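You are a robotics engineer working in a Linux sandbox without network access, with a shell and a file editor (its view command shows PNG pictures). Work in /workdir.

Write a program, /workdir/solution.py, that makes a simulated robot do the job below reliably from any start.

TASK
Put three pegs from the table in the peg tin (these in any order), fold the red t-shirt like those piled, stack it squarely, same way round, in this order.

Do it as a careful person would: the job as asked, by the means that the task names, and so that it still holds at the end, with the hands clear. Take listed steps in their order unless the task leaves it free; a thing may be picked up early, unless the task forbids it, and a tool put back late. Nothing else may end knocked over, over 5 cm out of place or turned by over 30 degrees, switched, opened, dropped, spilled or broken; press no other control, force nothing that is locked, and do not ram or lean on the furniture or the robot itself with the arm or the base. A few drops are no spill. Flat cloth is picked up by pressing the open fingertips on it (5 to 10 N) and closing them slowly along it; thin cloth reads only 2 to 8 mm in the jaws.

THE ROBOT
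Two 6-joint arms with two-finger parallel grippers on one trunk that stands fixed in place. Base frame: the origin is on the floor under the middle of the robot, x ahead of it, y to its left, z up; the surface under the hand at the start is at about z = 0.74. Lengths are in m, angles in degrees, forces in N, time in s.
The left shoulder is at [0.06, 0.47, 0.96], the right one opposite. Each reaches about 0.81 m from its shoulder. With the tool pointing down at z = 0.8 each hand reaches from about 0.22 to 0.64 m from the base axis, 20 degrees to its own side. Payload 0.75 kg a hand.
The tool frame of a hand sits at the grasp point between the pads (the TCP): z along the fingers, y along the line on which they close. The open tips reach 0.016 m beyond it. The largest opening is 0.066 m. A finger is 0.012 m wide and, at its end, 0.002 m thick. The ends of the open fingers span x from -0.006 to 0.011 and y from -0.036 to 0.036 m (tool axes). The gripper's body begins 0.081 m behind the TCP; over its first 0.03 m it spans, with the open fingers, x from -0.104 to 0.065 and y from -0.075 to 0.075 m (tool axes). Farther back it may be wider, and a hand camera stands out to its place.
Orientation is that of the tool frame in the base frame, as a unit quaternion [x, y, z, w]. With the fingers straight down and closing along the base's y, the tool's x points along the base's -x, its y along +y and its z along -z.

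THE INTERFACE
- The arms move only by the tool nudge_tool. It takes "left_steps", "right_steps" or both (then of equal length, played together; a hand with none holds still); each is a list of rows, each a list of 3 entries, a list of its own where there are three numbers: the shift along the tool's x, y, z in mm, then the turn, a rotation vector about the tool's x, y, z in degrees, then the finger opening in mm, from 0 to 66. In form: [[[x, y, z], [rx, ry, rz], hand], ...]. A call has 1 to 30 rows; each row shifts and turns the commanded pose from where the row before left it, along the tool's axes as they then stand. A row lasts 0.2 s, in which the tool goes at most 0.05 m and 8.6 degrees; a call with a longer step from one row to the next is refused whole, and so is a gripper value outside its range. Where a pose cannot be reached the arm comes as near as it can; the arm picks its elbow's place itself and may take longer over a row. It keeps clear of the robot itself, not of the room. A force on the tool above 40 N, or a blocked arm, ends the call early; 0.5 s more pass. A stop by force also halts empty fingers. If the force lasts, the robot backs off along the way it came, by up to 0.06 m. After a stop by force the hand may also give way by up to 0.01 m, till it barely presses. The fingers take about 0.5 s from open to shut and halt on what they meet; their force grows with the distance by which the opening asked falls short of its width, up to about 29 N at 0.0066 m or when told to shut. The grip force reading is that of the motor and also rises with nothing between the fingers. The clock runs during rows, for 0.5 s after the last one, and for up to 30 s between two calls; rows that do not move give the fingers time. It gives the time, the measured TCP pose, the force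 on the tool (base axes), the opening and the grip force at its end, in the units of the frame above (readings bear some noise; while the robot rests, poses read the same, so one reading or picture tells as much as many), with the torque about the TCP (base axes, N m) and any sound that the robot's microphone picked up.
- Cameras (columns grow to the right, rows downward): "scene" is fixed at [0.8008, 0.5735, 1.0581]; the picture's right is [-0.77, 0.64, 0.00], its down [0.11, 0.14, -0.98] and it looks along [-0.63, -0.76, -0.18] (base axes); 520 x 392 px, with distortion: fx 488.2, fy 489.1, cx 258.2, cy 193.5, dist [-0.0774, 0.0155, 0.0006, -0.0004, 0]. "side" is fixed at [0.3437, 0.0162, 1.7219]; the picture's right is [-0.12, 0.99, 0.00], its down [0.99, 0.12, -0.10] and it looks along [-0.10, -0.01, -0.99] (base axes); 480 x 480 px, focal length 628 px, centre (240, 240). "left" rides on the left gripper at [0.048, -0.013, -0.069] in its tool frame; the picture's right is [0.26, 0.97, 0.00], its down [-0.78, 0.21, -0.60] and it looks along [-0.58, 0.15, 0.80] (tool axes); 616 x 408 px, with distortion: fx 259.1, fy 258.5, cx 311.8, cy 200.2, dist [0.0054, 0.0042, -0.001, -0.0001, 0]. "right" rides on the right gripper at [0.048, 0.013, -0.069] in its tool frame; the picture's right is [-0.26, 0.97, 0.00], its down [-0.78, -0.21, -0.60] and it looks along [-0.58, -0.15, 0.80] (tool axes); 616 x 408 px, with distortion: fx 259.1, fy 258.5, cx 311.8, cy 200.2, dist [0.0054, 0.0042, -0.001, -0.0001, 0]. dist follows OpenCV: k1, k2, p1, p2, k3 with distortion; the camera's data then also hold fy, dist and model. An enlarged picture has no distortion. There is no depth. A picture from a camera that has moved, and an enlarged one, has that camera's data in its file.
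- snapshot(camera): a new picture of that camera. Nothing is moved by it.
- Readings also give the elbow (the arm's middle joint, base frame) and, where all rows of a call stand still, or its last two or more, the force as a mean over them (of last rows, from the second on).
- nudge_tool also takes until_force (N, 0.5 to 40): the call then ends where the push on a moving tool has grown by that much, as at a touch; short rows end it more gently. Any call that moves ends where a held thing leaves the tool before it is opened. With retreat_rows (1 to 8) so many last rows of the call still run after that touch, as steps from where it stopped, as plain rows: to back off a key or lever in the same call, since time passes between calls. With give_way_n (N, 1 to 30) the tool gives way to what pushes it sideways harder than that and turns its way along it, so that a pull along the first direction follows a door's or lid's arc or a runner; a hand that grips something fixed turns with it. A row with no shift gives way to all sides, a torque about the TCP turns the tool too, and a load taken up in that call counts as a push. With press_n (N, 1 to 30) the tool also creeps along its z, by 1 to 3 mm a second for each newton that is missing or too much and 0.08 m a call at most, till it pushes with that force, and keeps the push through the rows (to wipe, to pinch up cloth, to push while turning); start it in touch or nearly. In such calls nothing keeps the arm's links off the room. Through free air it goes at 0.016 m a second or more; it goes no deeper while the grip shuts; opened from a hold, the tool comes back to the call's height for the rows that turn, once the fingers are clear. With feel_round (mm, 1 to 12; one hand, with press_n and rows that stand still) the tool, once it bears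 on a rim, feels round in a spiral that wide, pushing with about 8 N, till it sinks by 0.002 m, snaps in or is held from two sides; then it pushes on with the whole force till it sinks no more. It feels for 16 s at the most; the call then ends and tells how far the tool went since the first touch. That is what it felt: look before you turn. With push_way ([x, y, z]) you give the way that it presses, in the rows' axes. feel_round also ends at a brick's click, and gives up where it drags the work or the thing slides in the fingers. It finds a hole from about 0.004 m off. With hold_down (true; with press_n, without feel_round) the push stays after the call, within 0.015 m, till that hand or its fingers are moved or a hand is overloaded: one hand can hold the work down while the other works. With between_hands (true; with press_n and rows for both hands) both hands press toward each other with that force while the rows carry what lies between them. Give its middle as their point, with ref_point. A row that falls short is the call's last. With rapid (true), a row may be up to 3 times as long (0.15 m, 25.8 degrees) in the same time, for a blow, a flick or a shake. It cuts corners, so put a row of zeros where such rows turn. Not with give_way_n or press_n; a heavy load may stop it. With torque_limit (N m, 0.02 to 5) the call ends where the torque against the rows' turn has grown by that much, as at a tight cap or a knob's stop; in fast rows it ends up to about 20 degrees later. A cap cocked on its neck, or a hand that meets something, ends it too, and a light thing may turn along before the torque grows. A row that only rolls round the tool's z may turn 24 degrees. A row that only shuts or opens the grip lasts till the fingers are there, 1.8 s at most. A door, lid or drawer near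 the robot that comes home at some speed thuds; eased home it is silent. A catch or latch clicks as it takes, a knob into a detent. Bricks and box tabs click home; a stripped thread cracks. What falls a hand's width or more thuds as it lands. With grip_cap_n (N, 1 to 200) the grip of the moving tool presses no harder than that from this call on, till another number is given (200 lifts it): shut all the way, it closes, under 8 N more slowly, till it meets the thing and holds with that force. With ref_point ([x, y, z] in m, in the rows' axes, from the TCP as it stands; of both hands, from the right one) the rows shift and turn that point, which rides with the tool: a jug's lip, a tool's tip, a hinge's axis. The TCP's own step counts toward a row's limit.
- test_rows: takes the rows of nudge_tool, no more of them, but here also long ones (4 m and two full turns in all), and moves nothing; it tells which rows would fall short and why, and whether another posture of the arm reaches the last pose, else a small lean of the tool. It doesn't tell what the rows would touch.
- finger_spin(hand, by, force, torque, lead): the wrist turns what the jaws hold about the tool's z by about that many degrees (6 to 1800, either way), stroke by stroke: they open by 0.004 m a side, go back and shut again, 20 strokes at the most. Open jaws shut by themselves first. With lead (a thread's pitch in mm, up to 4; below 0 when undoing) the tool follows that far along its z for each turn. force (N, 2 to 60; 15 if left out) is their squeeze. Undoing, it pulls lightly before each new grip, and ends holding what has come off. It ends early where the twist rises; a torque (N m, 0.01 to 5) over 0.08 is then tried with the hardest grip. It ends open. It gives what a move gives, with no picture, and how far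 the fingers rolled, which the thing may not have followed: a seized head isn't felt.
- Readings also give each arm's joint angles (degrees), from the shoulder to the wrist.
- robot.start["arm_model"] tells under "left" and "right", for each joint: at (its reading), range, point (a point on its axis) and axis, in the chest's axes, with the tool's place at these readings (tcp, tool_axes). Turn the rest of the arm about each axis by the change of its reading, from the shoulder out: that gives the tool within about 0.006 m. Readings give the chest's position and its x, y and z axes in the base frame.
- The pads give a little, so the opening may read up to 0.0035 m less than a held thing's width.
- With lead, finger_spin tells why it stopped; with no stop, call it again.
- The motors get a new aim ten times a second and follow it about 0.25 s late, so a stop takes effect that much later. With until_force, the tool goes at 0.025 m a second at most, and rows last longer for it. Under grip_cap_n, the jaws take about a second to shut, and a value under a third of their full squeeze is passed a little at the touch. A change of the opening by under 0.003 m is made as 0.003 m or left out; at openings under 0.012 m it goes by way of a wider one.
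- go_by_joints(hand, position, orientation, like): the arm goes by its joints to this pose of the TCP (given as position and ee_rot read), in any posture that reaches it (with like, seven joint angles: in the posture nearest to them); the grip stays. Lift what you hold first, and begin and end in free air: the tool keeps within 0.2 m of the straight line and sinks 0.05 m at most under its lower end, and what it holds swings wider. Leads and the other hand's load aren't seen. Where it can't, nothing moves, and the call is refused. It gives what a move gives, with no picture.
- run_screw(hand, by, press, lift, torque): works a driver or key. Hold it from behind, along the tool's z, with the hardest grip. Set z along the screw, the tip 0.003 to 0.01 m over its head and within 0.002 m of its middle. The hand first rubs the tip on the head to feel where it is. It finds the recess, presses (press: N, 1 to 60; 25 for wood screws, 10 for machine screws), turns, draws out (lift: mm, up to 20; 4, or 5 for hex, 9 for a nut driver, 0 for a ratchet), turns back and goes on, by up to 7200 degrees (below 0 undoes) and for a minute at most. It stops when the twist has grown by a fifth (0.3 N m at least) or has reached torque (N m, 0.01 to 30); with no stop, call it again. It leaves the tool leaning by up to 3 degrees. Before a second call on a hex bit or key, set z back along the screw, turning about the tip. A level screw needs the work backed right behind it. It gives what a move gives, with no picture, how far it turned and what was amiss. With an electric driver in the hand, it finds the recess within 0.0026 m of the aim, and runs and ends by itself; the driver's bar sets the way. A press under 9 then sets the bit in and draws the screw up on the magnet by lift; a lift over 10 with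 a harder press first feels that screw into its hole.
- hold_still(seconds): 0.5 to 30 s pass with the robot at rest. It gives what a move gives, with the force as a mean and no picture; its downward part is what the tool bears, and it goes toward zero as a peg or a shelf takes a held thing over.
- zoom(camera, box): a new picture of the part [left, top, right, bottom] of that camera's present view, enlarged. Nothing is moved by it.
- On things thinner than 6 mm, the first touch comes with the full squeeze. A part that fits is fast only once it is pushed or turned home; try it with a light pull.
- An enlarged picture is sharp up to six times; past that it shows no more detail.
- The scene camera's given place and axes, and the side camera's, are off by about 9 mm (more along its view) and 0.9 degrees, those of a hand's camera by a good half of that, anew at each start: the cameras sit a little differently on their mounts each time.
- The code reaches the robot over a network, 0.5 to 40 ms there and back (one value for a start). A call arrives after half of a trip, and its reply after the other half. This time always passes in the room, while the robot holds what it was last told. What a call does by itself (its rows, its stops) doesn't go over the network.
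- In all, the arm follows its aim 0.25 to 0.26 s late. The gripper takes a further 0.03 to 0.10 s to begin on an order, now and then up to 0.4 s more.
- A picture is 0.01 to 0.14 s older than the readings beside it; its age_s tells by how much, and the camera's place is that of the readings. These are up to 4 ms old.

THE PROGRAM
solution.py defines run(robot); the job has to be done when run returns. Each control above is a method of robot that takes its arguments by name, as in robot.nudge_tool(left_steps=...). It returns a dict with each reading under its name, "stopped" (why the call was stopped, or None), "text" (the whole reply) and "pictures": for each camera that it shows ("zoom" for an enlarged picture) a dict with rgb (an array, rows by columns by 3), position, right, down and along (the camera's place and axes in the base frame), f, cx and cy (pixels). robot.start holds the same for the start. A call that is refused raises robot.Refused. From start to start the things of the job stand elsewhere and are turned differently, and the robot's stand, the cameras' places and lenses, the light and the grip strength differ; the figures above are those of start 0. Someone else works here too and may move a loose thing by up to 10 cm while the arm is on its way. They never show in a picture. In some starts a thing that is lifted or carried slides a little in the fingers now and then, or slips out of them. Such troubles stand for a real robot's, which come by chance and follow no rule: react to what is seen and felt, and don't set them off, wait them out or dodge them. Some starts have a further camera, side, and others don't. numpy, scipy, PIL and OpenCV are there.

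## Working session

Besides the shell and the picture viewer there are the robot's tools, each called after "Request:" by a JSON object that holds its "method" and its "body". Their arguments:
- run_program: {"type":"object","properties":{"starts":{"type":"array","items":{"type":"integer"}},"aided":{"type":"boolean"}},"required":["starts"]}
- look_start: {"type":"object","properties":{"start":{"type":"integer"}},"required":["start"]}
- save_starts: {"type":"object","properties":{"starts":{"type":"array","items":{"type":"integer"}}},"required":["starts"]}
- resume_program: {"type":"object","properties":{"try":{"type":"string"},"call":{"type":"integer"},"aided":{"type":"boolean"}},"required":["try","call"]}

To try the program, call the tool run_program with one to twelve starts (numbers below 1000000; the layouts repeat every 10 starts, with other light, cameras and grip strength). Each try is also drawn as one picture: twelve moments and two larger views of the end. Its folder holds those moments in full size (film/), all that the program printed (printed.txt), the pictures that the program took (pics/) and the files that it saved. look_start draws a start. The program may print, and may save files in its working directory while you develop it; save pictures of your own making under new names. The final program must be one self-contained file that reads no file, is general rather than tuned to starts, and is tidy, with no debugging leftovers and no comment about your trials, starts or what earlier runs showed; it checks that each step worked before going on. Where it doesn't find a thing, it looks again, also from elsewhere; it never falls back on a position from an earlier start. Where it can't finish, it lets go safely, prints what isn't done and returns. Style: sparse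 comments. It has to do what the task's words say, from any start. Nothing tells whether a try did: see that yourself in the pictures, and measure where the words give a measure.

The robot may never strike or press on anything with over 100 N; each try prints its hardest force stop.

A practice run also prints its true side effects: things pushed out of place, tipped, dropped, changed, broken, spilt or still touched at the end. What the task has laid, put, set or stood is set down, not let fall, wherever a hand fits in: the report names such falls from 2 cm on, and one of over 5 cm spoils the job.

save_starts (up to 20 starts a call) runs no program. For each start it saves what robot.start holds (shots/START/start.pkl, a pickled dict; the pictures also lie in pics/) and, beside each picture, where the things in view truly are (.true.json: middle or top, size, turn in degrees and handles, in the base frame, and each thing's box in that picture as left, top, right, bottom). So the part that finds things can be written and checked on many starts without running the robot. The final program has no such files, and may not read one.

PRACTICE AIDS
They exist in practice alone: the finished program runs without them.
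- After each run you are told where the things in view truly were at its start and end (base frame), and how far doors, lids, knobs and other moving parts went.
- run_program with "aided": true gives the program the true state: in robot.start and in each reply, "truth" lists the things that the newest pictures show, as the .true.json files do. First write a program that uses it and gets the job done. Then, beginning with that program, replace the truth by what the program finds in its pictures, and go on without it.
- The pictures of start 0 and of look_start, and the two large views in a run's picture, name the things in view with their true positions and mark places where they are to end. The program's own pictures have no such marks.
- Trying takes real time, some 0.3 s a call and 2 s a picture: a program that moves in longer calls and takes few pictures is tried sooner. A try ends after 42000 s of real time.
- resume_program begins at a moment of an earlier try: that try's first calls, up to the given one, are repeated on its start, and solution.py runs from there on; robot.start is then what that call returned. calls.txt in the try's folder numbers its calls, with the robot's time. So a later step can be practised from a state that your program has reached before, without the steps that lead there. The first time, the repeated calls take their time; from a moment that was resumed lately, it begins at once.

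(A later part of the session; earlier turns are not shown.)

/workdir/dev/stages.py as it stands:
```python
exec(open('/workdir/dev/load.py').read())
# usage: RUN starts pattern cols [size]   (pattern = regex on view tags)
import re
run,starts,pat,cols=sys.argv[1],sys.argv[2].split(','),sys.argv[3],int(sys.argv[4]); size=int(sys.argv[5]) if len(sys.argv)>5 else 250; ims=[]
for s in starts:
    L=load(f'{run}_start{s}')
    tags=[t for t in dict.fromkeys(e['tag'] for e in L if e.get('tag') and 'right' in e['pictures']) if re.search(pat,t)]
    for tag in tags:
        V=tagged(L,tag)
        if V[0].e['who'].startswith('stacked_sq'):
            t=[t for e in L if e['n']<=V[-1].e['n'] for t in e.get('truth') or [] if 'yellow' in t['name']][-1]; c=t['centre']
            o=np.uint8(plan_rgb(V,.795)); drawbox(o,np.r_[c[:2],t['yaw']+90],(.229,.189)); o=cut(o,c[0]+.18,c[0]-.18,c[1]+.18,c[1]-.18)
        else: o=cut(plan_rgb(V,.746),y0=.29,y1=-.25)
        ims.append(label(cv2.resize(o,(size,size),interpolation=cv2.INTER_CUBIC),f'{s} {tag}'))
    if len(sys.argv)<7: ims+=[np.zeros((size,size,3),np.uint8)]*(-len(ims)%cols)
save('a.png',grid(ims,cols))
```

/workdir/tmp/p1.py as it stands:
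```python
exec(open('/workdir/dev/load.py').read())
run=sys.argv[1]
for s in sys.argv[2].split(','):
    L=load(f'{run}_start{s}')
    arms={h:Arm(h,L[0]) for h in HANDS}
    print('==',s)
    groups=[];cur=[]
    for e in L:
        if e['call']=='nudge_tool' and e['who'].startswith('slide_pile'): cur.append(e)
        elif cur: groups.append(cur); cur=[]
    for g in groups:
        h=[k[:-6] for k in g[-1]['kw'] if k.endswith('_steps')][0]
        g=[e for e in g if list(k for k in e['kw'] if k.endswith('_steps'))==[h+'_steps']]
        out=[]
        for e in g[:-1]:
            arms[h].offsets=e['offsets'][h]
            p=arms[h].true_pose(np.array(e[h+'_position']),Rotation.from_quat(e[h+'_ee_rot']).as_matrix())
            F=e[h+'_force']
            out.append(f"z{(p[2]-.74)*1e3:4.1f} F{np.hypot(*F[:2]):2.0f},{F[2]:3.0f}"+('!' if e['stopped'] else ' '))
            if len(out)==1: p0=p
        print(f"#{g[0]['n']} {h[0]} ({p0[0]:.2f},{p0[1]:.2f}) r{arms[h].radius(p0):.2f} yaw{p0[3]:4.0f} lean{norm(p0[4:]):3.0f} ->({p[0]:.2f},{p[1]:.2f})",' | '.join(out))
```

Request:
{"method": "run_program", "body": {"starts": [40,41,42,43,44,45,46,47,48,49,50,51], "aided": true}}

```text
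start 40: the program ran to its end; ended at 288 s after 223 calls; force stops 0; side effects: peg tin was pushed out of place; tee is still touched; picture: runs/022_start40/film.png
truly, at the start (base frame, m): peg middle [0.299, -0.151, 0.748], turned 75.0 degrees; peg tin top [0.486, -0.113, 0.744], turned 148.0 degrees; peg middle [0.39, -0.256, 0.748], turned -13.0 degrees; peg middle [0.368, -0.158, 0.748], turned -94.0 degrees; red t-shirt middle [0.431, 0.148, 0.773], its own corners (two of the hem, then the upper outer ends) [[0.406, 0.057, 0.742], [0.33, 0.216, 0.745], [0.404, 0.212, 0.741], [0.44, 0.129, 0.741]], the middle of its top edge [0.426, 0.215, 0.742], 18% lying open; peg jaw middle [0.379, -0.153, 0.748], turned to -0.0 degrees (shut 0.0, open 17.0); peg jaw middle [0.387, -0.245, 0.748], turned to -0.0 degrees (shut 0.0, open 17.0); peg jaw middle [0.288, -0.153, 0.748], turned to -0.0 degrees (shut 0.0, open 17.0); peg tin middle [0.486, -0.113, 0.76], turned 148.0 degrees; folded yellow t-shirt middle [0.38, -0.444, 0.771], turned -89.0 degrees; folded blue t-shirt middle [0.38, -0.453, 0.75], turned -92.0 degrees
truly, at the end (base frame, m): peg middle [0.625, -0.327, 0.752], turned 136.0 degrees; peg tin top [0.611, -0.342, 0.744], turned 148.0 degrees; peg middle [0.595, -0.355, 0.752], turned -47.0 degrees; peg middle [0.607, -0.329, 0.768], turned -49.0 degrees; red t-shirt middle [0.387, 0.01, 0.753], its own corners (two of the hem, then the upper outer ends) [[0.455, 0.108, 0.745], [0.429, 0.009, 0.753], [0.419, -0.005, 0.749], [0.38, -0.008, 0.753]], the middle of its top edge [0.508, 0.026, 0.742], 28% lying open; peg jaw middle [0.611, -0.318, 0.768], turned to -0.0 degrees (shut 0.0, open 17.0); peg jaw middle [0.599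, -0.344, 0.752], turned to -0.0 degrees (shut 0.0, open 17.0); peg tin middle [0.611, -0.342, 0.76], turned 148.0 degrees; peg jaw middle [0.622, -0.338, 0.752], turned to -0.0 degrees (shut 0.0, open 17.0); folded yellow t-shirt middle [0.38, -0.444, 0.771], turned -89.0 degrees; folded blue t-shirt middle [0.38, -0.453, 0.75], turned -92.0 degrees
truly, parts that move: peg jaw turns from 0 (shut) to 17 (open) degrees: -0 at the start, -0 to -0 on the way, -0 at the end; peg jaw turns from 0 (shut) to 17 (open) degrees: -0 at the start, -0 to -0 on the way, -0 at the end; peg jaw turns from 0 (shut) to 17 (open) degrees: -0 at the start, -0 to -0 on the way, -0 at the end; peg jaw turns from 0 (shut) to 17 (open) degrees: -0 at the start, -0 to -0 on the way, -0 at the end; peg jaw turns from 0 (shut) to 17 (open) degrees: -0 at the start, -0 to -0 on the way, -0 at the end; peg jaw turns from 0 (shut) to 17 (open) degrees: -0 at the start, -0 to -0 on the way, -0 at the end; peg jaw turns from 0 (shut) to 17 (open) degrees: -0 at the start, -0 to -0 on the way, -0 at the end; peg jaw turns from 0 (shut) to 17 (open) degrees: -0 at the start, -0 to -0 on the way, -0 at the end

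start 41: the program ran to its end; ended at 337 s after 275 calls; force stops 0; side effects: peg tin was pushed out of place; tee is still touched; picture: runs/022_start41/film.png
truly, at the start (base frame, m): peg middle [0.227, -0.165, 0.748], turned -128.0 degrees; peg tin top [0.693, -0.176, 0.744], turned -46.0 degrees; peg middle [0.265, -0.265, 0.748], turned 54.0 degrees; peg middle [0.33, -0.16, 0.748], turned 71.0 degrees; red t-shirt middle [0.376, 0.122, 0.773], its own corners (two of the hem, then the upper outer ends) [[0.3, 0.064, 0.742], [0.337, 0.237, 0.745], [0.393, 0.188, 0.741], [0.371, 0.101, 0.741]], the middle of its top edge [0.413, 0.178, 0.742], 18% lying open; peg jaw middle [0.254, -0.263, 0.748], turned to -0.0 degrees (shut 0.0, open 17.0); peg jaw middle [0.319, -0.162, 0.748], turned to -0.0 degrees (shut 0.0, open 17.0); folded yellow t-shirt middle [0.427, -0.459, 0.771], turned -95.0 degrees; peg jaw middle [0.238, -0.168, 0.748], turned to -0.0 degrees (shut 0.0, open 17.0); folded blue t-shirt middle [0.425, -0.472, 0.75], turned -97.0 degrees; peg tin middle [0.693, -0.176, 0.76], turned -46.0 degrees
truly, at the end (base frame, m): peg middle [0.69, -0.297, 0.752], turned 10.0 degrees; peg tin top [0.699, -0.32, 0.744], turned -44.0 degrees; peg middle [0.713, -0.33, 0.752], turned -162.0 degrees; peg middle [0.711, -0.32, 0.752], turned 15.0 degrees; red t-shirt middle [0.38, 0.0, 0.755], its own corners (two of the hem, then the upper outer ends) [[0.408, 0.008, 0.755], [0.423, -0.006, 0.75], [0.398, -0.027, 0.756], [0.397, 0.025, 0.759]], the middle of its top edge [0.498, 0.009, 0.742], 26% lying open; peg jaw middle [0.683, -0.288, 0.752], turned to -0.0 degrees (shut 0.0, open 17.0); peg jaw middle [0.703, -0.312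, 0.752], turned to -0.0 degrees (shut 0.0, open 17.0); peg tin middle [0.699, -0.32, 0.76], turned -44.0 degrees; peg jaw middle [0.721, -0.338, 0.752], turned to -0.0 degrees (shut 0.0, open 17.0); folded yellow t-shirt middle [0.427, -0.459, 0.771], turned -95.0 degrees; folded blue t-shirt middle [0.425, -0.472, 0.75], turned -97.0 degrees
truly, parts that move: peg jaw turns from 0 (shut) to 17 (open) degrees: -0 at the start, -0 to -0 on the way, -0 at the end; peg jaw turns from 0 (shut) to 17 (open) degrees: -0 at the start, -0 to -0 on the way, -0 at the end; peg jaw turns from 0 (shut) to 17 (open) degrees: -0 at the start, -0 to -0 on the way, -0 at the end; peg jaw turns from 0 (shut) to 17 (open) degrees: -0 at the start, -0 to -0 on the way, -0 at the end; peg jaw turns from 0 (shut) to 17 (open) degrees: -0 at the start, -0 to -0 on the way, -0 at the end; peg jaw turns from 0 (shut) to 17 (open) degrees: -0 at the start, -0 to -0 on the way, -0 at the end; peg jaw turns from 0 (shut) to 17 (open) degrees: -0 at the start, -0 to -0 on the way, -0 at the end; peg jaw turns from 0 (shut) to 17 (open) degrees: -0 at the start, -0 to -0 on the way, -0 at the end

start 42: the program ran to its end; ended at 342 s after 268 calls; force stops 0; side effects: peg tin was pushed out of place; tee is still touched; picture: runs/022_start42/film.png
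truly, at the start (base frame, m): peg middle [0.258, -0.195, 0.748], turned -74.0 degrees; peg tin top [0.666, -0.174, 0.744], turned -2.0 degrees; peg middle [0.321, -0.187, 0.748], turned -62.0 degrees; peg middle [0.326, -0.266, 0.748], turned -165.0 degrees; red t-shirt middle [0.389, 0.129, 0.773], its own corners (two of the hem, then the upper outer ends) [[0.326, 0.058, 0.742], [0.329, 0.235, 0.745], [0.393, 0.198, 0.741], [0.389, 0.108, 0.741]], the middle of its top edge [0.415, 0.191, 0.742], 18% lying open; peg jaw middle [0.334, -0.275, 0.748], turned to -0.0 degrees (shut 0.0, open 17.0); peg jaw middle [0.327, -0.177, 0.748], turned to -0.0 degrees (shut 0.0, open 17.0); peg jaw middle [0.267, -0.187, 0.748], turned to -0.0 degrees (shut 0.0, open 17.0); folded yellow t-shirt middle [0.374, -0.487, 0.771], turned -63.0 degrees; folded blue t-shirt middle [0.377, -0.499, 0.75], turned -66.0 degrees
truly, at the end (base frame, m): peg middle [0.659, -0.322, 0.752], turned -165.0 degrees; peg tin top [0.679, -0.308, 0.744], turned 0.0 degrees; peg middle [0.66, -0.284, 0.752], turned -168.0 degrees; peg middle [0.674, -0.305, 0.747], turned -168.0 degrees; red t-shirt middle [0.365, 0.008, 0.754], its own corners (two of the hem, then the upper outer ends) [[0.406, 0.029, 0.752], [0.412, 0.008, 0.747], [0.393, -0.008, 0.757], [0.377, -0.017, 0.762]], the middle of its top edge [0.483, 0.016, 0.742], 27% lying open; peg jaw middle [0.667, -0.293, 0.752], turned to -0.0 degrees (shut 0.0, open 17.0); peg jaw middle [0.679, -0.304, 0.757], turned to -0.0 degrees (shut 0.0, open 17.0); peg tin middle [0.679, -0.308, 0.76], turned 0.0 degrees; peg jaw middle [0.666, -0.33, 0.752], turned to -0.0 degrees (shut 0.0, open 17.0)
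truly, parts that move: peg jaw turns from 0 (shut) to 17 (open) degrees: -0 at the start, -0 to -0 on the way, -0 at the end; peg jaw turns from 0 (shut) to 17 (open) degrees: -0 at the start, -0 to -0 on the way, -0 at the end; peg jaw turns from 0 (shut) to 17 (open) degrees: -0 at the start, -0 to -0 on the way, -0 at the end; peg jaw turns from 0 (shut) to 17 (open) degrees: -0 at the start, -0 to -0 on the way, -0 at the end; peg jaw turns from 0 (shut) to 17 (open) degrees: -0 at the start, -0 to -0 on the way, -0 at the end; peg jaw turns from 0 (shut) to 17 (open) degrees: -0 at the start, -0 to -0 on the way, -0 at the end; peg jaw turns from 0 (shut) to 17 (open) degrees: -0 at the start, -0 to -0 on the way, -0 at the end; peg jaw turns from 0 (shut) to 17 (open) degrees: -0 at the start, -0 to -0 on the way, -0 at the end

start 43: the program ran to its end; ended at 337 s after 258 calls; force stops 0; side effects: peg tin was pushed out of place; tee is still touched; picture: runs/022_start43/film.png
truly, at the start (base frame, m): peg middle [0.31, -0.234, 0.748], turned 17.0 degrees; peg tin top [0.441, -0.056, 0.744], turned -111.0 degrees; peg middle [0.259, -0.169, 0.748], turned -142.0 degrees; peg middle [0.325, -0.15, 0.748], turned -87.0 degrees; red t-shirt middle [0.429, 0.186, 0.773], its own corners (two of the hem, then the upper outer ends) [[0.35, 0.134, 0.742], [0.398, 0.304, 0.745], [0.451, 0.251, 0.741], [0.423, 0.165, 0.741]], the middle of its top edge [0.47, 0.239, 0.742], 18% lying open; peg tin middle [0.441, -0.056, 0.76], turned -111.0 degrees; peg jaw middle [0.269, -0.174, 0.748], turned to -0.0 degrees (shut 0.0, open 17.0); peg jaw middle [0.302, -0.225, 0.748], turned to -0.0 degrees (shut 0.0, open 17.0); peg jaw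 middle [0.335, -0.144, 0.748], turned to -0.0 degrees (shut 0.0, open 17.0); folded yellow t-shirt middle [0.42, -0.393, 0.771], turned -95.0 degrees; folded blue t-shirt middle [0.418, -0.406, 0.75], turned -98.0 degrees
truly, at the end (base frame, m): peg middle [0.656, -0.327, 0.752], turned -92.0 degrees; peg tin top [0.648, -0.331, 0.744], turned -106.0 degrees; peg middle [0.623, -0.334, 0.752], turned -90.0 degrees; peg middle [0.665, -0.334, 0.768], turned 86.0 degrees; red t-shirt middle [0.37, 0.011, 0.756], its own corners (two of the hem, then the upper outer ends) [[0.422, 0.013, 0.755], [0.413, 0.004, 0.75], [0.392, -0.002, 0.749], [0.353, 0.009, 0.766]], the middle of its top edge [0.495, 0.003, 0.742], 26% lying open; folded yellow t-shirt middle [0.42, -0.393, 0.771], turned -95.0 degrees; folded blue t-shirt middle [0.418, -0.406, 0.75], turned -98.0 degrees; peg jaw middle [0.634, -0.329, 0.752], turned to -0.0 degrees (shut 0.0, open 17.0); peg tin middle [0.648, -0.331, 0.76], turned -106.0 degrees
truly, parts that move: peg jaw turns from 0 (shut) to 17 (open) degrees: -0 at the start, -0 to -0 on the way, -0 at the end; peg jaw turns from 0 (shut) to 17 (open) degrees: -0 at the start, -0 to -0 on the way, -0 at the end; peg jaw turns from 0 (shut) to 17 (open) degrees: -0 at the start, -0 to -0 on the way, -0 at the end; peg jaw turns from 0 (shut) to 17 (open) degrees: -0 at the start, -0 to -0 on the way, -0 at the end; peg jaw turns from 0 (shut) to 17 (open) degrees: -0 at the start, -0 to -0 on the way, -0 at the end; peg jaw turns from 0 (shut) to 17 (open) degrees: -0 at the start, -0 to -0 on the way, -0 at the end; peg jaw turns from 0 (shut) to 17 (open) degrees: -0 at the start, -0 to -0 on the way, -0 at the end; peg jaw turns from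 0 (shut) to 17 (open) degrees: -0 at the start, -0 to -0 on the way, -0 at the end

start 44: the program ran to its end; ended at 396 s after 332 calls; force stops 0; side effects: peg tin was pushed out of place; tee is still touched; picture: runs/022_start44/film.png
truly, at the start (base frame, m): peg middle [0.351, -0.191, 0.748], turned -176.0 degrees; peg tin top [0.724, -0.215, 0.744], turned -2.0 degrees; peg middle [0.332, -0.124, 0.748], turned -69.0 degrees; peg middle [0.277, -0.194, 0.748], turned -89.0 degrees; red t-shirt middle [0.451, 0.157, 0.773], its own corners (two of the hem, then the upper outer ends) [[0.434, 0.064, 0.742], [0.344, 0.216, 0.745], [0.419, 0.218, 0.741], [0.462, 0.138, 0.741]], the middle of its top edge [0.44, 0.223, 0.742], 18% lying open; folded yellow t-shirt middle [0.49, -0.375, 0.771], turned -103.0 degrees; folded blue t-shirt middle [0.486, -0.385, 0.75], turned -106.0 degrees; peg jaw middle [0.357, -0.201, 0.748], turned to -0.0 degrees (shut 0.0, open 17.0); peg jaw middle [0.287, -0.189, 0.748], turned to -0.0 degrees (shut 0.0, open 17.0); peg jaw middle [0.34, -0.116, 0.748], turned to -0.0 degrees (shut 0.0, open 17.0); peg tin middle [0.724, -0.215, 0.76], turned -2.0 degrees
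truly, at the end (base frame, m): peg middle [0.713, -0.334, 0.752], turned 178.0 degrees; peg tin top [0.727, -0.317, 0.744], turned -2.0 degrees; peg middle [0.719, -0.297, 0.752], turned -178.0 degrees; peg middle [0.735, -0.323, 0.747], turned 176.0 degrees; red t-shirt middle [0.588, 0.021, 0.758], its own corners (two of the hem, then the upper outer ends) [[0.653, 0.057, 0.751], [0.644, 0.009, 0.748], [0.525, -0.069, 0.741], [0.589, 0.015, 0.761]], the middle of its top edge [0.661, 0.013, 0.778], 26% lying open; peg jaw middle [0.725, -0.307, 0.752], turned to -0.0 degrees (shut 0.0, open 17.0); peg tin middle [0.727, -0.317, 0.76], turned -2.0 degrees; peg jaw middle [0.741, -0.323, 0.757], turned to -0.0 degrees (shut 0.0, open 17.0); peg jaw middle [0.718, -0.345, 0.752], turned to -0.0 degrees (shut 0.0, open 17.0); folded yellow t-shirt middle [0.49, -0.375, 0.771], turned -103.0 degrees; folded blue t-shirt middle [0.486, -0.385, 0.75], turned -106.0 degrees
truly, parts that move: peg jaw turns from 0 (shut) to 17 (open) degrees: -0 at the start, -0 to -0 on the way, -0 at the end; peg jaw turns from 0 (shut) to 17 (open) degrees: -0 at the start, -0 to -0 on the way, -0 at the end; peg jaw turns from 0 (shut) to 17 (open) degrees: -0 at the start, -0 to -0 on the way, -0 at the end; peg jaw turns from 0 (shut) to 17 (open) degrees: -0 at the start, -0 to -0 on the way, -0 at the end; peg jaw turns from 0 (shut) to 17 (open) degrees: -0 at the start, -0 to -0 on the way, -0 at the end; peg jaw turns from 0 (shut) to 17 (open) degrees: -0 at the start, -0 to -0 on the way, -0 at the end; peg jaw turns from 0 (shut) to 17 (open) degrees: -0 at the start, -0 to -0 on the way, -0 at the end; peg jaw turns from 0 (shut) to 17 (open) degrees: -0 at the start, -0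 to -0 on the way, -0 at the end

start 45: the program ran to its end; ended at 308 s after 238 calls; force stops 0; side effects: peg tin was pushed out of place; tee pile was pushed out of place; picture: runs/022_start45/film.png
truly, at the start (base frame, m): peg middle [0.357, -0.278, 0.748], turned 179.0 degrees; peg tin top [0.433, -0.059, 0.744], turned -5.0 degrees; peg middle [0.34, -0.179, 0.748], turned -92.0 degrees; peg middle [0.278, -0.142, 0.748], turned 158.0 degrees; red t-shirt middle [0.414, 0.184, 0.773], its own corners (two of the hem, then the upper outer ends) [[0.339, 0.125, 0.742], [0.373, 0.299, 0.745], [0.43, 0.251, 0.741], [0.41, 0.163, 0.741]], the middle of its top edge [0.45, 0.241, 0.742], 19% lying open; peg tin middle [0.433, -0.059, 0.76], turned -5.0 degrees; peg jaw middle [0.362, -0.288, 0.748], turned to -0.0 degrees (shut 0.0, open 17.0); peg jaw middle [0.351, -0.174, 0.748], turned to -0.0 degrees (shut 0.0, open 17.0); peg jaw middle [0.279, -0.154, 0.748], turned to -0.0 degrees (shut 0.0, open 17.0); folded yellow t-shirt middle [0.403, -0.425, 0.771], turned -77.0 degrees; folded blue t-shirt middle [0.405, -0.428, 0.75], turned -79.0 degrees
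truly, at the end (base frame, m): peg middle [0.635, -0.338, 0.752], turned -173.0 degrees; peg tin top [0.625, -0.325, 0.744], turned -5.0 degrees; peg middle [0.616, -0.301, 0.752], turned -171.0 degrees; peg middle [0.619, -0.327, 0.747], turned -176.0 degrees; red t-shirt middle [0.599, 0.021, 0.755], its own corners (two of the hem, then the upper outer ends) [[0.68, 0.048, 0.746], [0.628, 0.014, 0.751], [0.624, 0.0, 0.757], [0.575, 0.032, 0.762]], the middle of its top edge [0.724, 0.021, 0.742], 28% lying open; folded yellow t-shirt middle [0.379, -0.215, 0.771], turned -85.0 degrees; folded blue t-shirt middle [0.381, -0.216, 0.75], turned -87.0 degrees; peg jaw middle [0.624, -0.326, 0.757], turned to -0.0 degrees (shut 0.0, open 17.0); peg jaw middle [0.623, -0.31, 0.752], turned to -0.0 degrees (shut 0.0, open 17.0); peg tin middle [0.625, -0.325, 0.76], turned -5.0 degrees; peg jaw middle [0.642, -0.347, 0.752], turned to -0.0 degrees (shut 0.0, open 17.0)
truly, parts that move: peg jaw turns from 0 (shut) to 17 (open) degrees: -0 at the start, -0 to -0 on the way, -0 at the end; peg jaw turns from 0 (shut) to 17 (open) degrees: -0 at the start, -0 to -0 on the way, -0 at the end; peg jaw turns from 0 (shut) to 17 (open) degrees: -0 at the start, -0 to -0 on the way, -0 at the end; peg jaw turns from 0 (shut) to 17 (open) degrees: -0 at the start, -0 to -0 on the way, -0 at the end; peg jaw turns from 0 (shut) to 17 (open) degrees: -0 at the start, -0 to -0 on the way, -0 at the end; peg jaw turns from 0 (shut) to 17 (open) degrees: -0 at the start, -0 to -0 on the way, -0 at the end; peg jaw turns from 0 (shut) to 17 (open) degrees: -0 at the start, -0 to -0 on the way, -0 at the end; peg jaw turns from 0 (shut) to 17 (open) degrees: -0 at the start, -0 to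 -0 on the way, -0 at the end

start 46: the program ran to its end; ended at 305 s after 239 calls; force stops 0; side effects: peg tin was pushed out of place; tee is still touched; picture: runs/022_start46/film.png
truly, at the start (base frame, m): peg middle [0.325, -0.361, 0.748], turned -162.0 degrees; peg tin top [0.614, -0.096, 0.744], turned 93.0 degrees; peg middle [0.327, -0.242, 0.748], turned 58.0 degrees; peg middle [0.391, -0.249, 0.748], turned -69.0 degrees; red t-shirt middle [0.356, 0.101, 0.773], its own corners (two of the hem, then the upper outer ends) [[0.311, 0.018, 0.742], [0.274, 0.191, 0.745], [0.345, 0.169, 0.741], [0.361, 0.08, 0.741]], the middle of its top edge [0.368, 0.168, 0.742], 18% lying open; peg jaw middle [0.333, -0.37, 0.748], turned to -0.0 degrees (shut 0.0, open 17.0); peg jaw middle [0.399, -0.241, 0.748], turned to -0.0 degrees (shut 0.0, open 17.0); peg jaw middle [0.315, -0.241, 0.748], turned to -0.0 degrees (shut 0.0, open 17.0); folded yellow t-shirt middle [0.462, -0.544, 0.771], turned -81.0 degrees; folded blue t-shirt middle [0.464, -0.547, 0.75], turned -84.0 degrees; peg tin middle [0.614, -0.096, 0.76], turned 93.0 degrees
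truly, at the end (base frame, m): peg middle [0.641, -0.347, 0.752], turned -135.0 degrees; peg tin top [0.651, -0.334, 0.744], turned 93.0 degrees; peg middle [0.663, -0.312, 0.752], turned 49.0 degrees; peg middle [0.651, -0.349, 0.766], turned -136.0 degrees; red t-shirt middle [0.243, -0.107, 1.008], its own corners (two of the hem, then the upper outer ends) [[0.215, -0.041, 0.769], [0.285, -0.103, 0.826], [0.218, -0.048, 1.089], [0.208, -0.153, 0.918]], the middle of its top edge [0.205, -0.117, 1.182], 9% lying open
truly, parts that move: peg jaw turns from 0 (shut) to 17 (open) degrees: -0 at the start, -0 to -0 on the way, -0 at the end; peg jaw turns from 0 (shut) to 17 (open) degrees: -0 at the start, -0 to -0 on the way, -0 at the end; peg jaw turns from 0 (shut) to 17 (open) degrees: -0 at the start, -0 to -0 on the way, -0 at the end; peg jaw turns from 0 (shut) to 17 (open) degrees: -0 at the start, -0 to -0 on the way, -0 at the end; peg jaw turns from 0 (shut) to 17 (open) degrees: -0 at the start, -0 to -0 on the way, -0 at the end; peg jaw turns from 0 (shut) to 17 (open) degrees: -0 at the start, -0 to -0 on the way, -0 at the end; peg jaw turns from 0 (shut) to 17 (open) degrees: -0 at the start, -0 to -0 on the way, -0 at the end; peg jaw turns from 0 (shut) to 17 (open) degrees: -0 at the start, -0 to -0 on the way, -0 at the end

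start 47: the program ran to its end; ended at 312 s after 237 calls; force stops 1, the hardest at 40 N; side effects: peg tin was pushed out of place; tee is still touched; picture: runs/022_start47/film.png
truly, at the start (base frame, m): peg middle [0.293, -0.2, 0.748], turned 14.0 degrees; peg tin top [0.431, -0.156, 0.744], turned -21.0 degrees; peg middle [0.236, -0.09, 0.748], turned -97.0 degrees; peg middle [0.222, -0.21, 0.748], turned 102.0 degrees; red t-shirt middle [0.294, 0.139, 0.773], its own corners (two of the hem, then the upper outer ends) [[0.265, 0.049, 0.742], [0.198, 0.213, 0.745], [0.272, 0.204, 0.741], [0.303, 0.119, 0.741]], the middle of its top edge [0.294, 0.206, 0.742], 18% lying open; peg tin middle [0.431, -0.156, 0.76], turned -21.0 degrees; folded yellow t-shirt middle [0.37, -0.382, 0.771], turned -79.0 degrees; folded blue t-shirt middle [0.372, -0.384, 0.75], turned -82.0 degrees; peg jaw middle [0.286, -0.191, 0.748], turned to -0.0 degrees (shut 0.0, open 17.0); peg jaw middle [0.246, -0.086, 0.748], turned to -0.0 degrees (shut 0.0, open 17.0); peg jaw middle [0.213, -0.217, 0.748], turned to -0.0 degrees (shut 0.0, open 17.0)
truly, at the end (base frame, m): peg middle [0.62, -0.312, 0.752], turned -29.0 degrees; peg tin top [0.601, -0.329, 0.744], turned -22.0 degrees; peg middle [0.588, -0.336, 0.752], turned 143.0 degrees; peg middle [0.598, -0.316, 0.747], turned -31.0 degrees; red t-shirt middle [0.463, 0.012, 0.754], its own corners (two of the hem, then the upper outer ends) [[0.629, 0.037, 0.754], [0.632, 0.013, 0.758], [0.469, -0.07, 0.774], [0.43, 0.008, 0.778]], the middle of its top edge [0.325, 0.046, 0.741], 39% lying open; folded yellow t-shirt middle [0.37, -0.382, 0.771], turned -79.0 degrees; folded blue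 t-shirt middle [0.372, -0.384, 0.75], turned -82.0 degrees; peg jaw middle [0.593, -0.313, 0.757], turned to -0.0 degrees (shut 0.0, open 17.0); peg jaw middle [0.62, -0.3, 0.752], turned to -0.0 degrees (shut 0.0, open 17.0)
truly, parts that move: peg jaw turns from 0 (shut) to 17 (open) degrees: -0 at the start, -0 to -0 on the way, -0 at the end; peg jaw turns from 0 (shut) to 17 (open) degrees: -0 at the start, -0 to -0 on the way, -0 at the end; peg jaw turns from 0 (shut) to 17 (open) degrees: -0 at the start, -0 to -0 on the way, -0 at the end; peg jaw turns from 0 (shut) to 17 (open) degrees: -0 at the start, -0 to -0 on the way, -0 at the end; peg jaw turns from 0 (shut) to 17 (open) degrees: -0 at the start, -0 to -0 on the way, -0 at the end; peg jaw turns from 0 (shut) to 17 (open) degrees: -0 at the start, -0 to -0 on the way, -0 at the end; peg jaw turns from 0 (shut) to 17 (open) degrees: -0 at the start, -0 to -0 on the way, -0 at the end; peg jaw turns from 0 (shut) to 17 (open) degrees: -0 at the start, -0 to -0 on the way, -0 at the end

start 48: the program ran to its end; ended at 320 s after 252 calls; force stops 0; side effects: peg tin was pushed out of place; tee pile was pushed out of place; tee is still touched; picture: runs/022_start48/film.png
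truly, at the start (base frame, m): peg middle [0.274, -0.14, 0.748], turned -104.0 degrees; peg tin top [0.469, -0.159, 0.744], turned -123.0 degrees; peg middle [0.351, -0.148, 0.748], turned -81.0 degrees; peg middle [0.321, -0.228, 0.748], turned 4.0 degrees; red t-shirt middle [0.431, 0.138, 0.773], its own corners (two of the hem, then the upper outer ends) [[0.382, 0.057, 0.742], [0.354, 0.231, 0.745], [0.424, 0.206, 0.741], [0.435, 0.117, 0.741]], the middle of its top edge [0.446, 0.204, 0.742], 18% lying open; folded yellow t-shirt middle [0.466, -0.4, 0.771], turned -72.0 degrees; peg jaw middle [0.315, -0.218, 0.748], turned to -0.0 degrees (shut 0.0, open 17.0); folded blue t-shirt middle [0.468, -0.405, 0.75], turned -74.0 degrees; peg tin middle [0.469, -0.159, 0.76], turned -123.0 degrees; peg jaw middle [0.36, -0.141, 0.748], turned to -0.0 degrees (shut 0.0, open 17.0); peg jaw middle [0.285, -0.138, 0.748], turned to -0.0 degrees (shut 0.0, open 17.0)
truly, at the end (base frame, m): peg middle [0.705, -0.335, 0.752], turned -111.0 degrees; peg tin top [0.694, -0.337, 0.744], turned -123.0 degrees; peg middle [0.686, -0.328, 0.752], turned 66.0 degrees; peg middle [0.703, -0.349, 0.761], turned -104.0 degrees; red t-shirt middle [0.399, 0.011, 0.828], its own corners (two of the hem, then the upper outer ends) [[0.441, 0.033, 0.791], [0.429, -0.006, 0.796], [0.422, -0.025, 0.8], [0.384, 0.047, 0.826]], the middle of its top edge [0.495, 0.007, 0.758], 21% lying open; folded yellow t-shirt middle [0.371, 0.005, 0.771], turned -91.0 degrees; folded blue t-shirt middle [0.37, -0.001, 0.75], turned -93.0 degrees; peg jaw middle [0.674, -0.329, 0.752], turned to -0.0 degrees (shut 0.0, open 17.0)
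truly, parts that move: peg jaw turns from 0 (shut) to 17 (open) degrees: -0 at the start, -0 to -0 on the way, -0 at the end; peg jaw turns from 0 (shut) to 17 (open) degrees: -0 at the start, -0 to -0 on the way, -0 at the end; peg jaw turns from 0 (shut) to 17 (open) degrees: -0 at the start, -0 to -0 on the way, -0 at the end; peg jaw turns from 0 (shut) to 17 (open) degrees: -0 at the start, -0 to -0 on the way, -0 at the end; peg jaw turns from 0 (shut) to 17 (open) degrees: -0 at the start, -0 to -0 on the way, -0 at the end; peg jaw turns from 0 (shut) to 17 (open) degrees: -0 at the start, -0 to -0 on the way, -0 at the end; peg jaw turns from 0 (shut) to 17 (open) degrees: -0 at the start, -0 to -0 on the way, -0 at the end; peg jaw turns from 0 (shut) to 17 (open) degrees: -0 at the start, -0 to -0 on the way, -0 at the end

start 49: the program ran to its end; ended at 296 s after 223 calls; force stops 0; side effects: peg tin was pushed out of place; tee is still touched; picture: runs/022_start49/film.png
truly, at the start (base frame, m): peg middle [0.327, -0.089, 0.748], turned -74.0 degrees; peg tin top [0.663, -0.11, 0.744], turned -9.0 degrees; peg middle [0.291, -0.192, 0.748], turned 178.0 degrees; peg middle [0.262, -0.116, 0.748], turned -90.0 degrees; red t-shirt middle [0.348, 0.241, 0.773], its own corners (two of the hem, then the upper outer ends) [[0.323, 0.15, 0.742], [0.247, 0.31, 0.745], [0.322, 0.305, 0.741], [0.357, 0.222, 0.741]], the middle of its top edge [0.344, 0.308, 0.742], 18% lying open; peg jaw middle [0.335, -0.081, 0.748], turned to -0.0 degrees (shut 0.0, open 17.0); peg jaw middle [0.296, -0.202, 0.748], turned to -0.0 degrees (shut 0.0, open 17.0); peg jaw middle [0.272, -0.111, 0.748], turned to -0.0 degrees (shut 0.0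, open 17.0); folded yellow t-shirt middle [0.383, -0.341, 0.771], turned -74.0 degrees; folded blue t-shirt middle [0.385, -0.344, 0.75], turned -76.0 degrees; peg tin middle [0.663, -0.11, 0.76], turned -9.0 degrees
truly, at the end (base frame, m): peg middle [0.654, -0.324, 0.757], turned -145.0 degrees; peg tin top [0.661, -0.323, 0.744], turned -9.0 degrees; peg middle [0.671, -0.328, 0.752], turned -145.0 degrees; peg middle [0.637, -0.318, 0.749], turned -138.0 degrees; red t-shirt middle [0.446, -0.077, 0.755], its own corners (two of the hem, then the upper outer ends) [[0.497, -0.146, 0.756], [0.641, -0.123, 0.742], [0.377, -0.065, 0.753], [0.306, 0.015, 0.741]], the middle of its top edge [0.351, -0.129, 0.741], 35% lying open; folded yellow t-shirt middle [0.396, -0.384, 0.771], turned -76.0 degrees; folded blue t-shirt middle [0.397, -0.382, 0.75], turned -76.0 degrees; peg jaw middle [0.639, -0.312, 0.759], turned to -0.0 degrees (shut 0.0, open 17.0); peg jaw middle [0.658, -0.322, 0.746], turned to -0.0 degrees (shut 0.0, open 17.0); peg tin middle [0.661, -0.323, 0.76], turned -9.0 degrees; peg jaw middle [0.682, -0.333, 0.752], turned to -0.0 degrees (shut 0.0, open 17.0)
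truly, parts that move: peg jaw turns from 0 (shut) to 17 (open) degrees: -0 at the start, -0 to -0 on the way, -0 at the end; peg jaw turns from 0 (shut) to 17 (open) degrees: -0 at the start, -0 to -0 on the way, -0 at the end; peg jaw turns from 0 (shut) to 17 (open) degrees: -0 at the start, -0 to -0 on the way, -0 at the end; peg jaw turns from 0 (shut) to 17 (open) degrees: -0 at the start, -0 to -0 on the way, -0 at the end; peg jaw turns from 0 (shut) to 17 (open) degrees: -0 at the start, -0 to -0 on the way, -0 at the end; peg jaw turns from 0 (shut) to 17 (open) degrees: -0 at the start, -0 to -0 on the way, -0 at the end; peg jaw turns from 0 (shut) to 17 (open) degrees: -0 at the start, -0 to -0 on the way, -0 at the end; peg jaw turns from 0 (shut) to 17 (open) degrees: -0 at the start, -0 to -0 on the way, -0 at the end

start 50: the program ran to its end; ended at 322 s after 248 calls; force stops 0; side effects: peg tin was pushed out of place; tee pile was pushed out of place; tee is still touched; picture: runs/022_start50/film.png
truly, at the start (base frame, m): peg middle [0.299, -0.151, 0.748], turned 75.0 degrees; peg tin top [0.486, -0.113, 0.744], turned 148.0 degrees; peg middle [0.39, -0.256, 0.748], turned -13.0 degrees; peg middle [0.368, -0.158, 0.748], turned -94.0 degrees; red t-shirt middle [0.431, 0.148, 0.773], its own corners (two of the hem, then the upper outer ends) [[0.406, 0.057, 0.742], [0.33, 0.216, 0.745], [0.404, 0.212, 0.741], [0.44, 0.129, 0.741]], the middle of its top edge [0.426, 0.215, 0.742], 18% lying open; peg jaw middle [0.379, -0.153, 0.748], turned to -0.0 degrees (shut 0.0, open 17.0); peg jaw middle [0.387, -0.245, 0.748], turned to -0.0 degrees (shut 0.0, open 17.0); peg jaw middle [0.288, -0.153, 0.748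], turned to -0.0 degrees (shut 0.0, open 17.0); peg tin middle [0.486, -0.113, 0.76], turned 148.0 degrees; folded yellow t-shirt middle [0.38, -0.444, 0.771], turned -89.0 degrees; folded blue t-shirt middle [0.38, -0.453, 0.75], turned -92.0 degrees
truly, at the end (base frame, m): peg middle [0.626, -0.33, 0.752], turned 134.0 degrees; peg tin top [0.609, -0.342, 0.744], turned 147.0 degrees; peg middle [0.594, -0.358, 0.752], turned -49.0 degrees; peg middle [0.61, -0.328, 0.768], turned -50.0 degrees; red t-shirt middle [0.449, 0.013, 0.828], its own corners (two of the hem, then the upper outer ends) [[0.468, 0.048, 0.801], [0.48, 0.012, 0.786], [0.469, 0.035, 0.798], [0.47, -0.042, 0.809]], the middle of its top edge [0.53, 0.03, 0.742], 18% lying open; folded yellow t-shirt middle [0.36, 0.004, 0.771], turned -85.0 degrees; folded blue t-shirt middle [0.362, 0.004, 0.75], turned -87.0 degrees; peg jaw middle [0.614, -0.317, 0.768], turned to -0.0 degrees (shut 0.0, open 17.0); peg jaw middle [0.599, -0.347, 0.752], turned to -0.0 degrees (shut 0.0, open 17.0); peg tin middle [0.609, -0.342, 0.76], turned 147.0 degrees; peg jaw middle [0.622, -0.341, 0.752], turned to -0.0 degrees (shut 0.0, open 17.0)
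truly, parts that move: peg jaw turns from 0 (shut) to 17 (open) degrees: -0 at the start, -0 to -0 on the way, -0 at the end; peg jaw turns from 0 (shut) to 17 (open) degrees: -0 at the start, -0 to -0 on the way, -0 at the end; peg jaw turns from 0 (shut) to 17 (open) degrees: -0 at the start, -0 to -0 on the way, -0 at the end; peg jaw turns from 0 (shut) to 17 (open) degrees: -0 at the start, -0 to -0 on the way, -0 at the end; peg jaw turns from 0 (shut) to 17 (open) degrees: -0 at the start, -0 to -0 on the way, -0 at the end; peg jaw turns from 0 (shut) to 17 (open) degrees: -0 at the start, -0 to -0 on the way, -0 at the end; peg jaw turns from 0 (shut) to 17 (open) degrees: -0 at the start, -0 to -0 on the way, -0 at the end; peg jaw turns from 0 (shut) to 17 (open) degrees: -0 at the start, -0 to -0 on the way, -0 at the end

start 51: the program ran to its end; ended at 375 s after 293 calls; force stops 0; side effects: tee pile was pushed out of place; peg tin was pushed out of place; tee is still touched; picture: runs/022_start51/film.png
truly, at the start (base frame, m): peg middle [0.227, -0.165, 0.748], turned -128.0 degrees; peg tin top [0.693, -0.176, 0.744], turned -46.0 degrees; peg middle [0.265, -0.265, 0.748], turned 54.0 degrees; peg middle [0.33, -0.16, 0.748], turned 71.0 degrees; red t-shirt middle [0.376, 0.122, 0.773], its own corners (two of the hem, then the upper outer ends) [[0.3, 0.064, 0.742], [0.337, 0.237, 0.745], [0.393, 0.188, 0.741], [0.371, 0.101, 0.741]], the middle of its top edge [0.413, 0.178, 0.742], 18% lying open; peg jaw middle [0.319, -0.162, 0.748], turned to -0.0 degrees (shut 0.0, open 17.0); peg jaw middle [0.254, -0.263, 0.748], turned to -0.0 degrees (shut 0.0, open 17.0); peg jaw middle [0.238, -0.168, 0.748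], turned to -0.0 degrees (shut 0.0, open 17.0); folded yellow t-shirt middle [0.427, -0.459, 0.771], turned -95.0 degrees; folded blue t-shirt middle [0.425, -0.472, 0.75], turned -97.0 degrees; peg tin middle [0.693, -0.176, 0.76], turned -46.0 degrees
truly, at the end (base frame, m): peg middle [0.694, -0.3, 0.752], turned 12.0 degrees; peg tin top [0.7, -0.318, 0.744], turned -45.0 degrees; peg middle [0.723, -0.333, 0.752], turned 16.0 degrees; peg middle [0.697, -0.311, 0.752], turned -166.0 degrees; red t-shirt middle [0.592, -0.003, 0.755], its own corners (two of the hem, then the upper outer ends) [[0.644, 0.026, 0.75], [0.655, -0.034, 0.748], [0.613, -0.018, 0.745], [0.603, 0.022, 0.765]], the middle of its top edge [0.713, 0.008, 0.742], 26% lying open; folded yellow t-shirt middle [0.352, -0.009, 0.771], turned -92.0 degrees; folded blue t-shirt middle [0.352, -0.013, 0.75], turned -93.0 degrees; peg jaw middle [0.686, -0.291, 0.752], turned to -0.0 degrees (shut 0.0, open 17.0); peg tin middle [0.7, -0.318, 0.76], turned -45.0 degrees; peg jaw middle [0.704, -0.319, 0.752], turned to -0.0 degrees (shut 0.0, open 17.0); peg jaw middle [0.715, -0.325, 0.752], turned to -0.0 degrees (shut 0.0, open 17.0)
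truly, parts that move: peg jaw turns from 0 (shut) to 17 (open) degrees: -0 at the start, -0 to -0 on the way, -0 at the end; peg jaw turns from 0 (shut) to 17 (open) degrees: -0 at the start, -0 to -0 on the way, -0 at the end; peg jaw turns from 0 (shut) to 17 (open) degrees: -0 at the start, -0 to -0 on the way, -0 at the end; peg jaw turns from 0 (shut) to 17 (open) degrees: -0 at the start, -0 to -0 on the way, -0 at the end; peg jaw turns from 0 (shut) to 17 (open) degrees: -0 at the start, -0 to -0 on the way, -0 at the end; peg jaw turns from 0 (shut) to 17 (open) degrees: -0 at the start, -0 to -0 on the way, -0 at the end; peg jaw turns from 0 (shut) to 17 (open) degrees: -0 at the start, -0 to -0 on the way, -0 at the end; peg jaw turns from 0 (shut) to 17 (open) degrees: -0 at the start, -0 to -0 on the way, -0 at the end
```

```bash
cd /workdir; for s in 40 41 42 43 44 45 46 47 48 49 50 51; do echo "$s $(grep -E '^#[0-9]+ .* real' runs/022_start$s/log.txt | tail -1 | cut -c1-110) $(tail -1 runs/022_start$s/log.txt | cut -c1-40)"; done; echo; grep -E '^#[0-9]+ .* real' runs/022_start48/log.txt | awk '{for(i=1;i<=NF;i++){if($i=="t")t=$(i+1); if($i=="real")r=$(i+1)}; if(NR%10==0)print $1,t,r}' | tr '\n' ';'; echo; grep -E '^#[0-9]+ .* real' runs/021_start58/log.txt | awk '{for(i=1;i<=NF;i++){if($i=="t")t=$(i+1); if($i=="real")r=$(i+1)}; if(NR%10==0)print $1,t,r}' | tr '\n' ';'; ls -la --time-style=full-iso runs/022_start48 | head; uptime
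```

```text
40 #223 pinch<take<spread_by_shoulders<unfold rows 4 t 288.4 real 8640   LATE
41 #275 pinch<take<spread_by_shoulders<unfold rows 5 t 336.9 real 8633   LATE
42 #268 pinch<take<spread_by_shoulders<unfold rows 4 t 341.6 real 8634   LATE
43 #258 unfold<work<<module><_run_code rows 11 t 337.0 real 8926   LATE
44 #332 lay_over<fold_over<fold<work rows 23 t 395.8 real 8856   LATE
45 #238 push<slide_pile<fetch_pile<stack rows 14 t 307.8 real 8616   LATE
46 #239 hang<trail<shake_out<spread rows 11 t 305.4 real 8629   LATE
47 #237 pinch<take<take_end<take_shoulders rows 6 t 311.7 real 8601   LATE
48 #252 draw_onto_pile<stack<work<<module> rows 3 t 319.7 real 8768   LATE
49 #223 pinch<take<shake_out<spread rows 6 t 296.3 real 8690   LATE
50 #248 draw_onto_pile<stack<work<<module> rows 10 t 322.1 real 8615   LATE
51 #293 pinch<take<take_end<take_fold rows 6 t 374.6 real 8664   LATE

#27 32.2 174;#41 50.6 262;#56 68.5 345;#73 90.5 459;#95 113.0 1479;#111 137.9 2863;#127 162.3 4207;#143 181.8 5038;#159 201.3 5727;#175 219.1 6282;#191 238.1 6632;#207 262.6 7684;#227 281.8 7786;#241 300.9 7878;
#27 33.2 145;#41 52.0 225;#56 70.1 298;#73 91.8 388;#95 114.5 748;#111 139.1 1265;#127 163.5 1717;#143 182.8 2018;#159 202.2 2268;#177 220.4 2552;#195 239.7 2798;#213 263.8 3198;#229 284.7 3280;#245 307.9 3368;#257 326.1 3846;#275 346.4 3952;#289 365.5 4179;#303 385.4 4383;#320 406.7 4876;total 15120
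drwxr-xr-x   4 agent agent     4096 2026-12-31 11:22:56.865187383 +0000 .
drwxr-xr-x 193 agent agent     4096 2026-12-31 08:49:47.232748061 +0000 ..
-rw-r--r--   1 agent agent     5382 1970-01-01 00:00:00.000000000 +0000 calls.txt
drwxr-xr-x   2 agent agent     4096 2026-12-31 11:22:56.837187382 +0000 film
-rw-r--r--   1 agent agent  1301161 1970-01-01 00:00:00.000000000 +0000 film.png
-rw-r--r--   1 agent agent 14004503 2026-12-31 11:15:55.229167226 +0000 log.pkl
-rw-r--r--   1 agent agent    34324 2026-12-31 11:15:55.213167225 +0000 log.txt
drwxr-xr-x   2 agent agent    12288 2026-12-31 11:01:26.289940412 +0000 pics
-rw-r--r--   1 agent agent        0 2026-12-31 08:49:45.387874428 +0000 printed.txt
 11:29:18 up 1 day, 14:03,  0 users,  load average: 0.01, 0.03, 0.00
```

```bash
cd /workdir; sed -i "s/e\['who'\].startswith('slide_pile')/e['who'].startswith(('slide_pile','push<'))/" tmp/p1.py; python tmp/p1.py 022 45,48,49,50,51; for s in 40 41 42 43 44 45 46 47 48 49 50 51; do echo "== $s"; grep -E "^LOCATE|FAILED|^NEAT|^TAKE.*None" runs/022_start$s/log.txt | cut -c1-150; done
```

```text
== 45
#226 r (0.42,-0.54) r0.37 yaw 104 lean 23 ->(0.37,-0.31) z11.6 F 1,  2  | z 3.6 F 6, -3  | z14.4 F 5, -0  | z15.1 F 5, 11  | z15.4 F11, 16 
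== 48
#223 r (0.49,-0.52) r0.44 yaw 110 lean 22 ->(0.41,-0.28) z 8.3 F 2,  2  | z 3.6 F 6, -3  | z 9.0 F 6, -4  | z 9.1 F 6, -3  | z 9.2 F 7, -5 
#236 r (0.40,-0.31) r0.38 yaw 110 lean 22 ->(0.34,-0.09) z 9.3 F 0,  1  | z 3.3 F 5, -4  | z 8.8 F 2, -3  | z15.6 F 6,  5  | z14.7 F 9, 11 
== 49
#86 r (0.34,-0.22) r0.37 yaw -72 lean 21 ->(0.36,-0.29) z 9.5 F 2,  2  | z 4.7 F 5, -3  | z 9.2 F 5, -3  | z 9.7 F 6, -4  | z 9.5 F 6, -4 
== 50
#220 r (0.39,-0.56) r0.34 yaw  92 lean 23 ->(0.38,-0.29) z 9.0 F 2,  2  | z 7.7 F 6, -4  | z10.8 F 5, -3  | z11.3 F 2, -1  | z12.9 F 6,  3 
#233 r (0.38,-0.31) r0.36 yaw  96 lean 23 ->(0.35,-0.09) z 9.3 F 1,  3  | z 8.1 F 4,  3  | z10.4 F 6,  2  | z 9.0 F 7,  3  | z 9.1 F 6,  2 
== 51
#253 r (0.43,-0.58) r0.39 yaw  87 lean 23 ->(0.45,-0.31) z 9.0 F 1,  2  | z 4.9 F 6, -4  | z 9.3 F 1, -2  | z17.8 F 6,  2  | z16.2 F 9, 12 
#266 r (0.44,-0.33) r0.41 yaw 112 lean 22 ->(0.39,-0.20) z 8.4 F 2,  2  | z 4.1 F 6, -3  | z 8.0 F 5, -3  | z 8.2 F 1, -2  | z12.8 F 3, -0 
#279 r (0.37,-0.24) r0.39 yaw 112 lean 22 ->(0.31,-0.10) z 8.9 F 1,  2  | z 4.0 F 5, -3  | z 8.3 F 5, -4  | z11.3 F 4, -0  | z13.8 F 7,  4 
== 40
LOCATE [0.177, -0.053, -126.637] misfit 0.748 sleeves -0.156 up False
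LOCATE [0.293, 0.017, 179.093] misfit 0.128 sleeves 0.039 up False
LOCATE [0.231, -0.0, -177.459] misfit 0.003 sleeves 0.051 up False
NEAT True [0.012, -0.0] fill 0.866 True
== 41
LOCATE [0.046, 0.251, 151.894] misfit 0.77 sleeves -0.156 up False
LOCATE [0.301, 0.033, 176.854] misfit 0.134 sleeves 0.03 up False
LOCATE [0.226, -0.002, -176.164] misfit 0.006 sleeves 0.045 up False
NEAT True [-0.011, -0.01] fill 0.935 True
== 42
LOCATE [0.056, 0.073, -156.039] misfit 0.767 sleeves -0.156 up False
LOCATE [0.288, 0.01, 179.971] misfit 0.121 sleeves 0.048 up False
LOCATE [0.23, 0.003, -178.929] misfit 0.007 sleeves 0.062 up False
NEAT True [-0.002, 0.002] fill 0.88 True
== 43
LOCATE [0.459, 0.386, 64.238] misfit 0.762 sleeves -0.12 up False
LOCATE [0.287, 0.004, -178.231] misfit 0.093 sleeves 0.054 up False
LOCATE [0.23, 0.004, -179.374] misfit 0.005 sleeves 0.046 up False
NEAT True [0.002, -0.001] fill 0.856 True
== 44
LOCATE [0.502, 0.418, 56.996] misfit 0.768 sleeves -0.156 up False
LOCATE [0.272, 0.048, 178.59] misfit 0.079 sleeves 0.053 up False
LOCATE [0.235, -0.012, -175.082] misfit 0.012 sleeves 0.056 up False
== 45
LOCATE [0.003, 0.173, -163.71] misfit 0.865 sleeves -0.156 up False
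LOCATE [0.305, 0.064, 174.866] misfit 0.128 sleeves 0.029 up False
LOCATE [0.231, -0.0, -177.258] misfit 0.011 sleeves 0.052 up False
NEAT True [0.003, 0.012] fill 0.852 True
== 46
LOCATE [0.029, -0.029, -143.435] misfit 0.767 sleeves -0.156 up False
LOCATE [0.284, 0.008, -179.156] misfit 0.102 sleeves 0.042 up False
LOCATE [0.231, 0.002, -177.708] misfit 0.008 sleeves 0.054 up False
TAKE spread_by_shoulders<unfold<work<<module> ({left:([0.228, 0.064] [0.953, -0.304]), right:([0.234, -0.06] [0.925, 0.379])} 0.018 0.032 40) -> None
LOCATE [0.661, 0.03, -5.785] misfit 0.404 sleeves -0.085 up False
#238 shake_out<spread<work<<module> rows 2 t 302.6 real 8413 FAILED stopped in row 2 (left hand): the held thing left the tool; the commanded pose is 
== 47
LOCATE [0.013, 0.03, -138.638] misfit 0.796 sleeves -0.156 up False
LOCATE [0.293, 0.052, 174.751] misfit 0.104 sleeves 0.04 up False
LOCATE [0.233, -0.006, -178.019] misfit 0.017 sleeves 0.051 up False
#202 lay_over<fold_over<fold<work rows 22 t 260.9 real 6946 FAILED None 
#216 pinch<take<take_end<take_shoulders rows 6 t 281.3 real 7636 FAILED stopped in row 4 (right hand): the force on the tool passed its limit at 40 N 
TAKE take_end<take_shoulders<fold_over<fold ({left:([0.316, 0.084] [0.818, -0.575]), right:([0.31, -0.005] [0.876, 0.483])} 0.014 0.026 20 {left:-125.
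#235 pinch<take<take_end<take_shoulders rows 5 t 308.5 real 8428 FAILED None 
#236 pinch<take<take_end<take_shoulders rows 6 t 309.5 real 8434 FAILED None 
== 48
LOCATE [0.517, 0.195, 51.1] misfit 0.751 sleeves -0.1 up False
LOCATE [0.295, 0.011, 179.716] misfit 0.107 sleeves 0.042 up False
LOCATE [0.232, 0.002, -177.255] misfit 0.01 sleeves 0.052 up False
NEAT True [-0.0, -0.006] fill 0.919 True
== 49
LOCATE [0.155, 0.525, 110.547] misfit 0.781 sleeves -0.156 up False
LOCATE [0.273, 0.058, 174.364] misfit 0.089 sleeves 0.035 up False
#147 hang<lay<spread_by_shoulders<spread rows 22 t 185.1 real 3825 FAILED stopped in row 10 (right hand): the held thing left the tool; the commanded 
LOCATE [0.48, 0.241, 61.815] misfit 0.603 sleeves 0.003 up False
LOCATE [0.57, -0.126, -106.749] misfit 0.602 sleeves -0.015 up False
LOCATE [0.559, -0.141, -91.239] misfit 0.521 sleeves 0.028 up False
LOCATE [0.298, -0.046, -164.575] misfit 0.613 sleeves -0.075 up False
== 50
LOCATE [0.173, 0.12, -147.353] misfit 0.801 sleeves -0.156 up False
LOCATE [0.262, 0.079, 172.435] misfit 0.028 sleeves 0.031 up False
LOCATE [0.23, -0.004, -176.544] misfit 0.019 sleeves 0.053 up False
NEAT True [-0.002, -0.003] fill 0.854 True
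== 51
LOCATE [0.47, 0.151, 5.14] misfit 0.761 sleeves -0.059 up False
LOCATE [0.282, 0.002, -179.113] misfit 0.094 sleeves 0.052 up False
LOCATE [0.234, 0.004, -178.941] misfit 0.005 sleeves 0.048 up False
NEAT True [0.003, 0.007] fill 0.885 True
```

```bash
cd /workdir && python dev/stages.py 022 49,44,46 '.' 10 180
```

```text
(no output)
```

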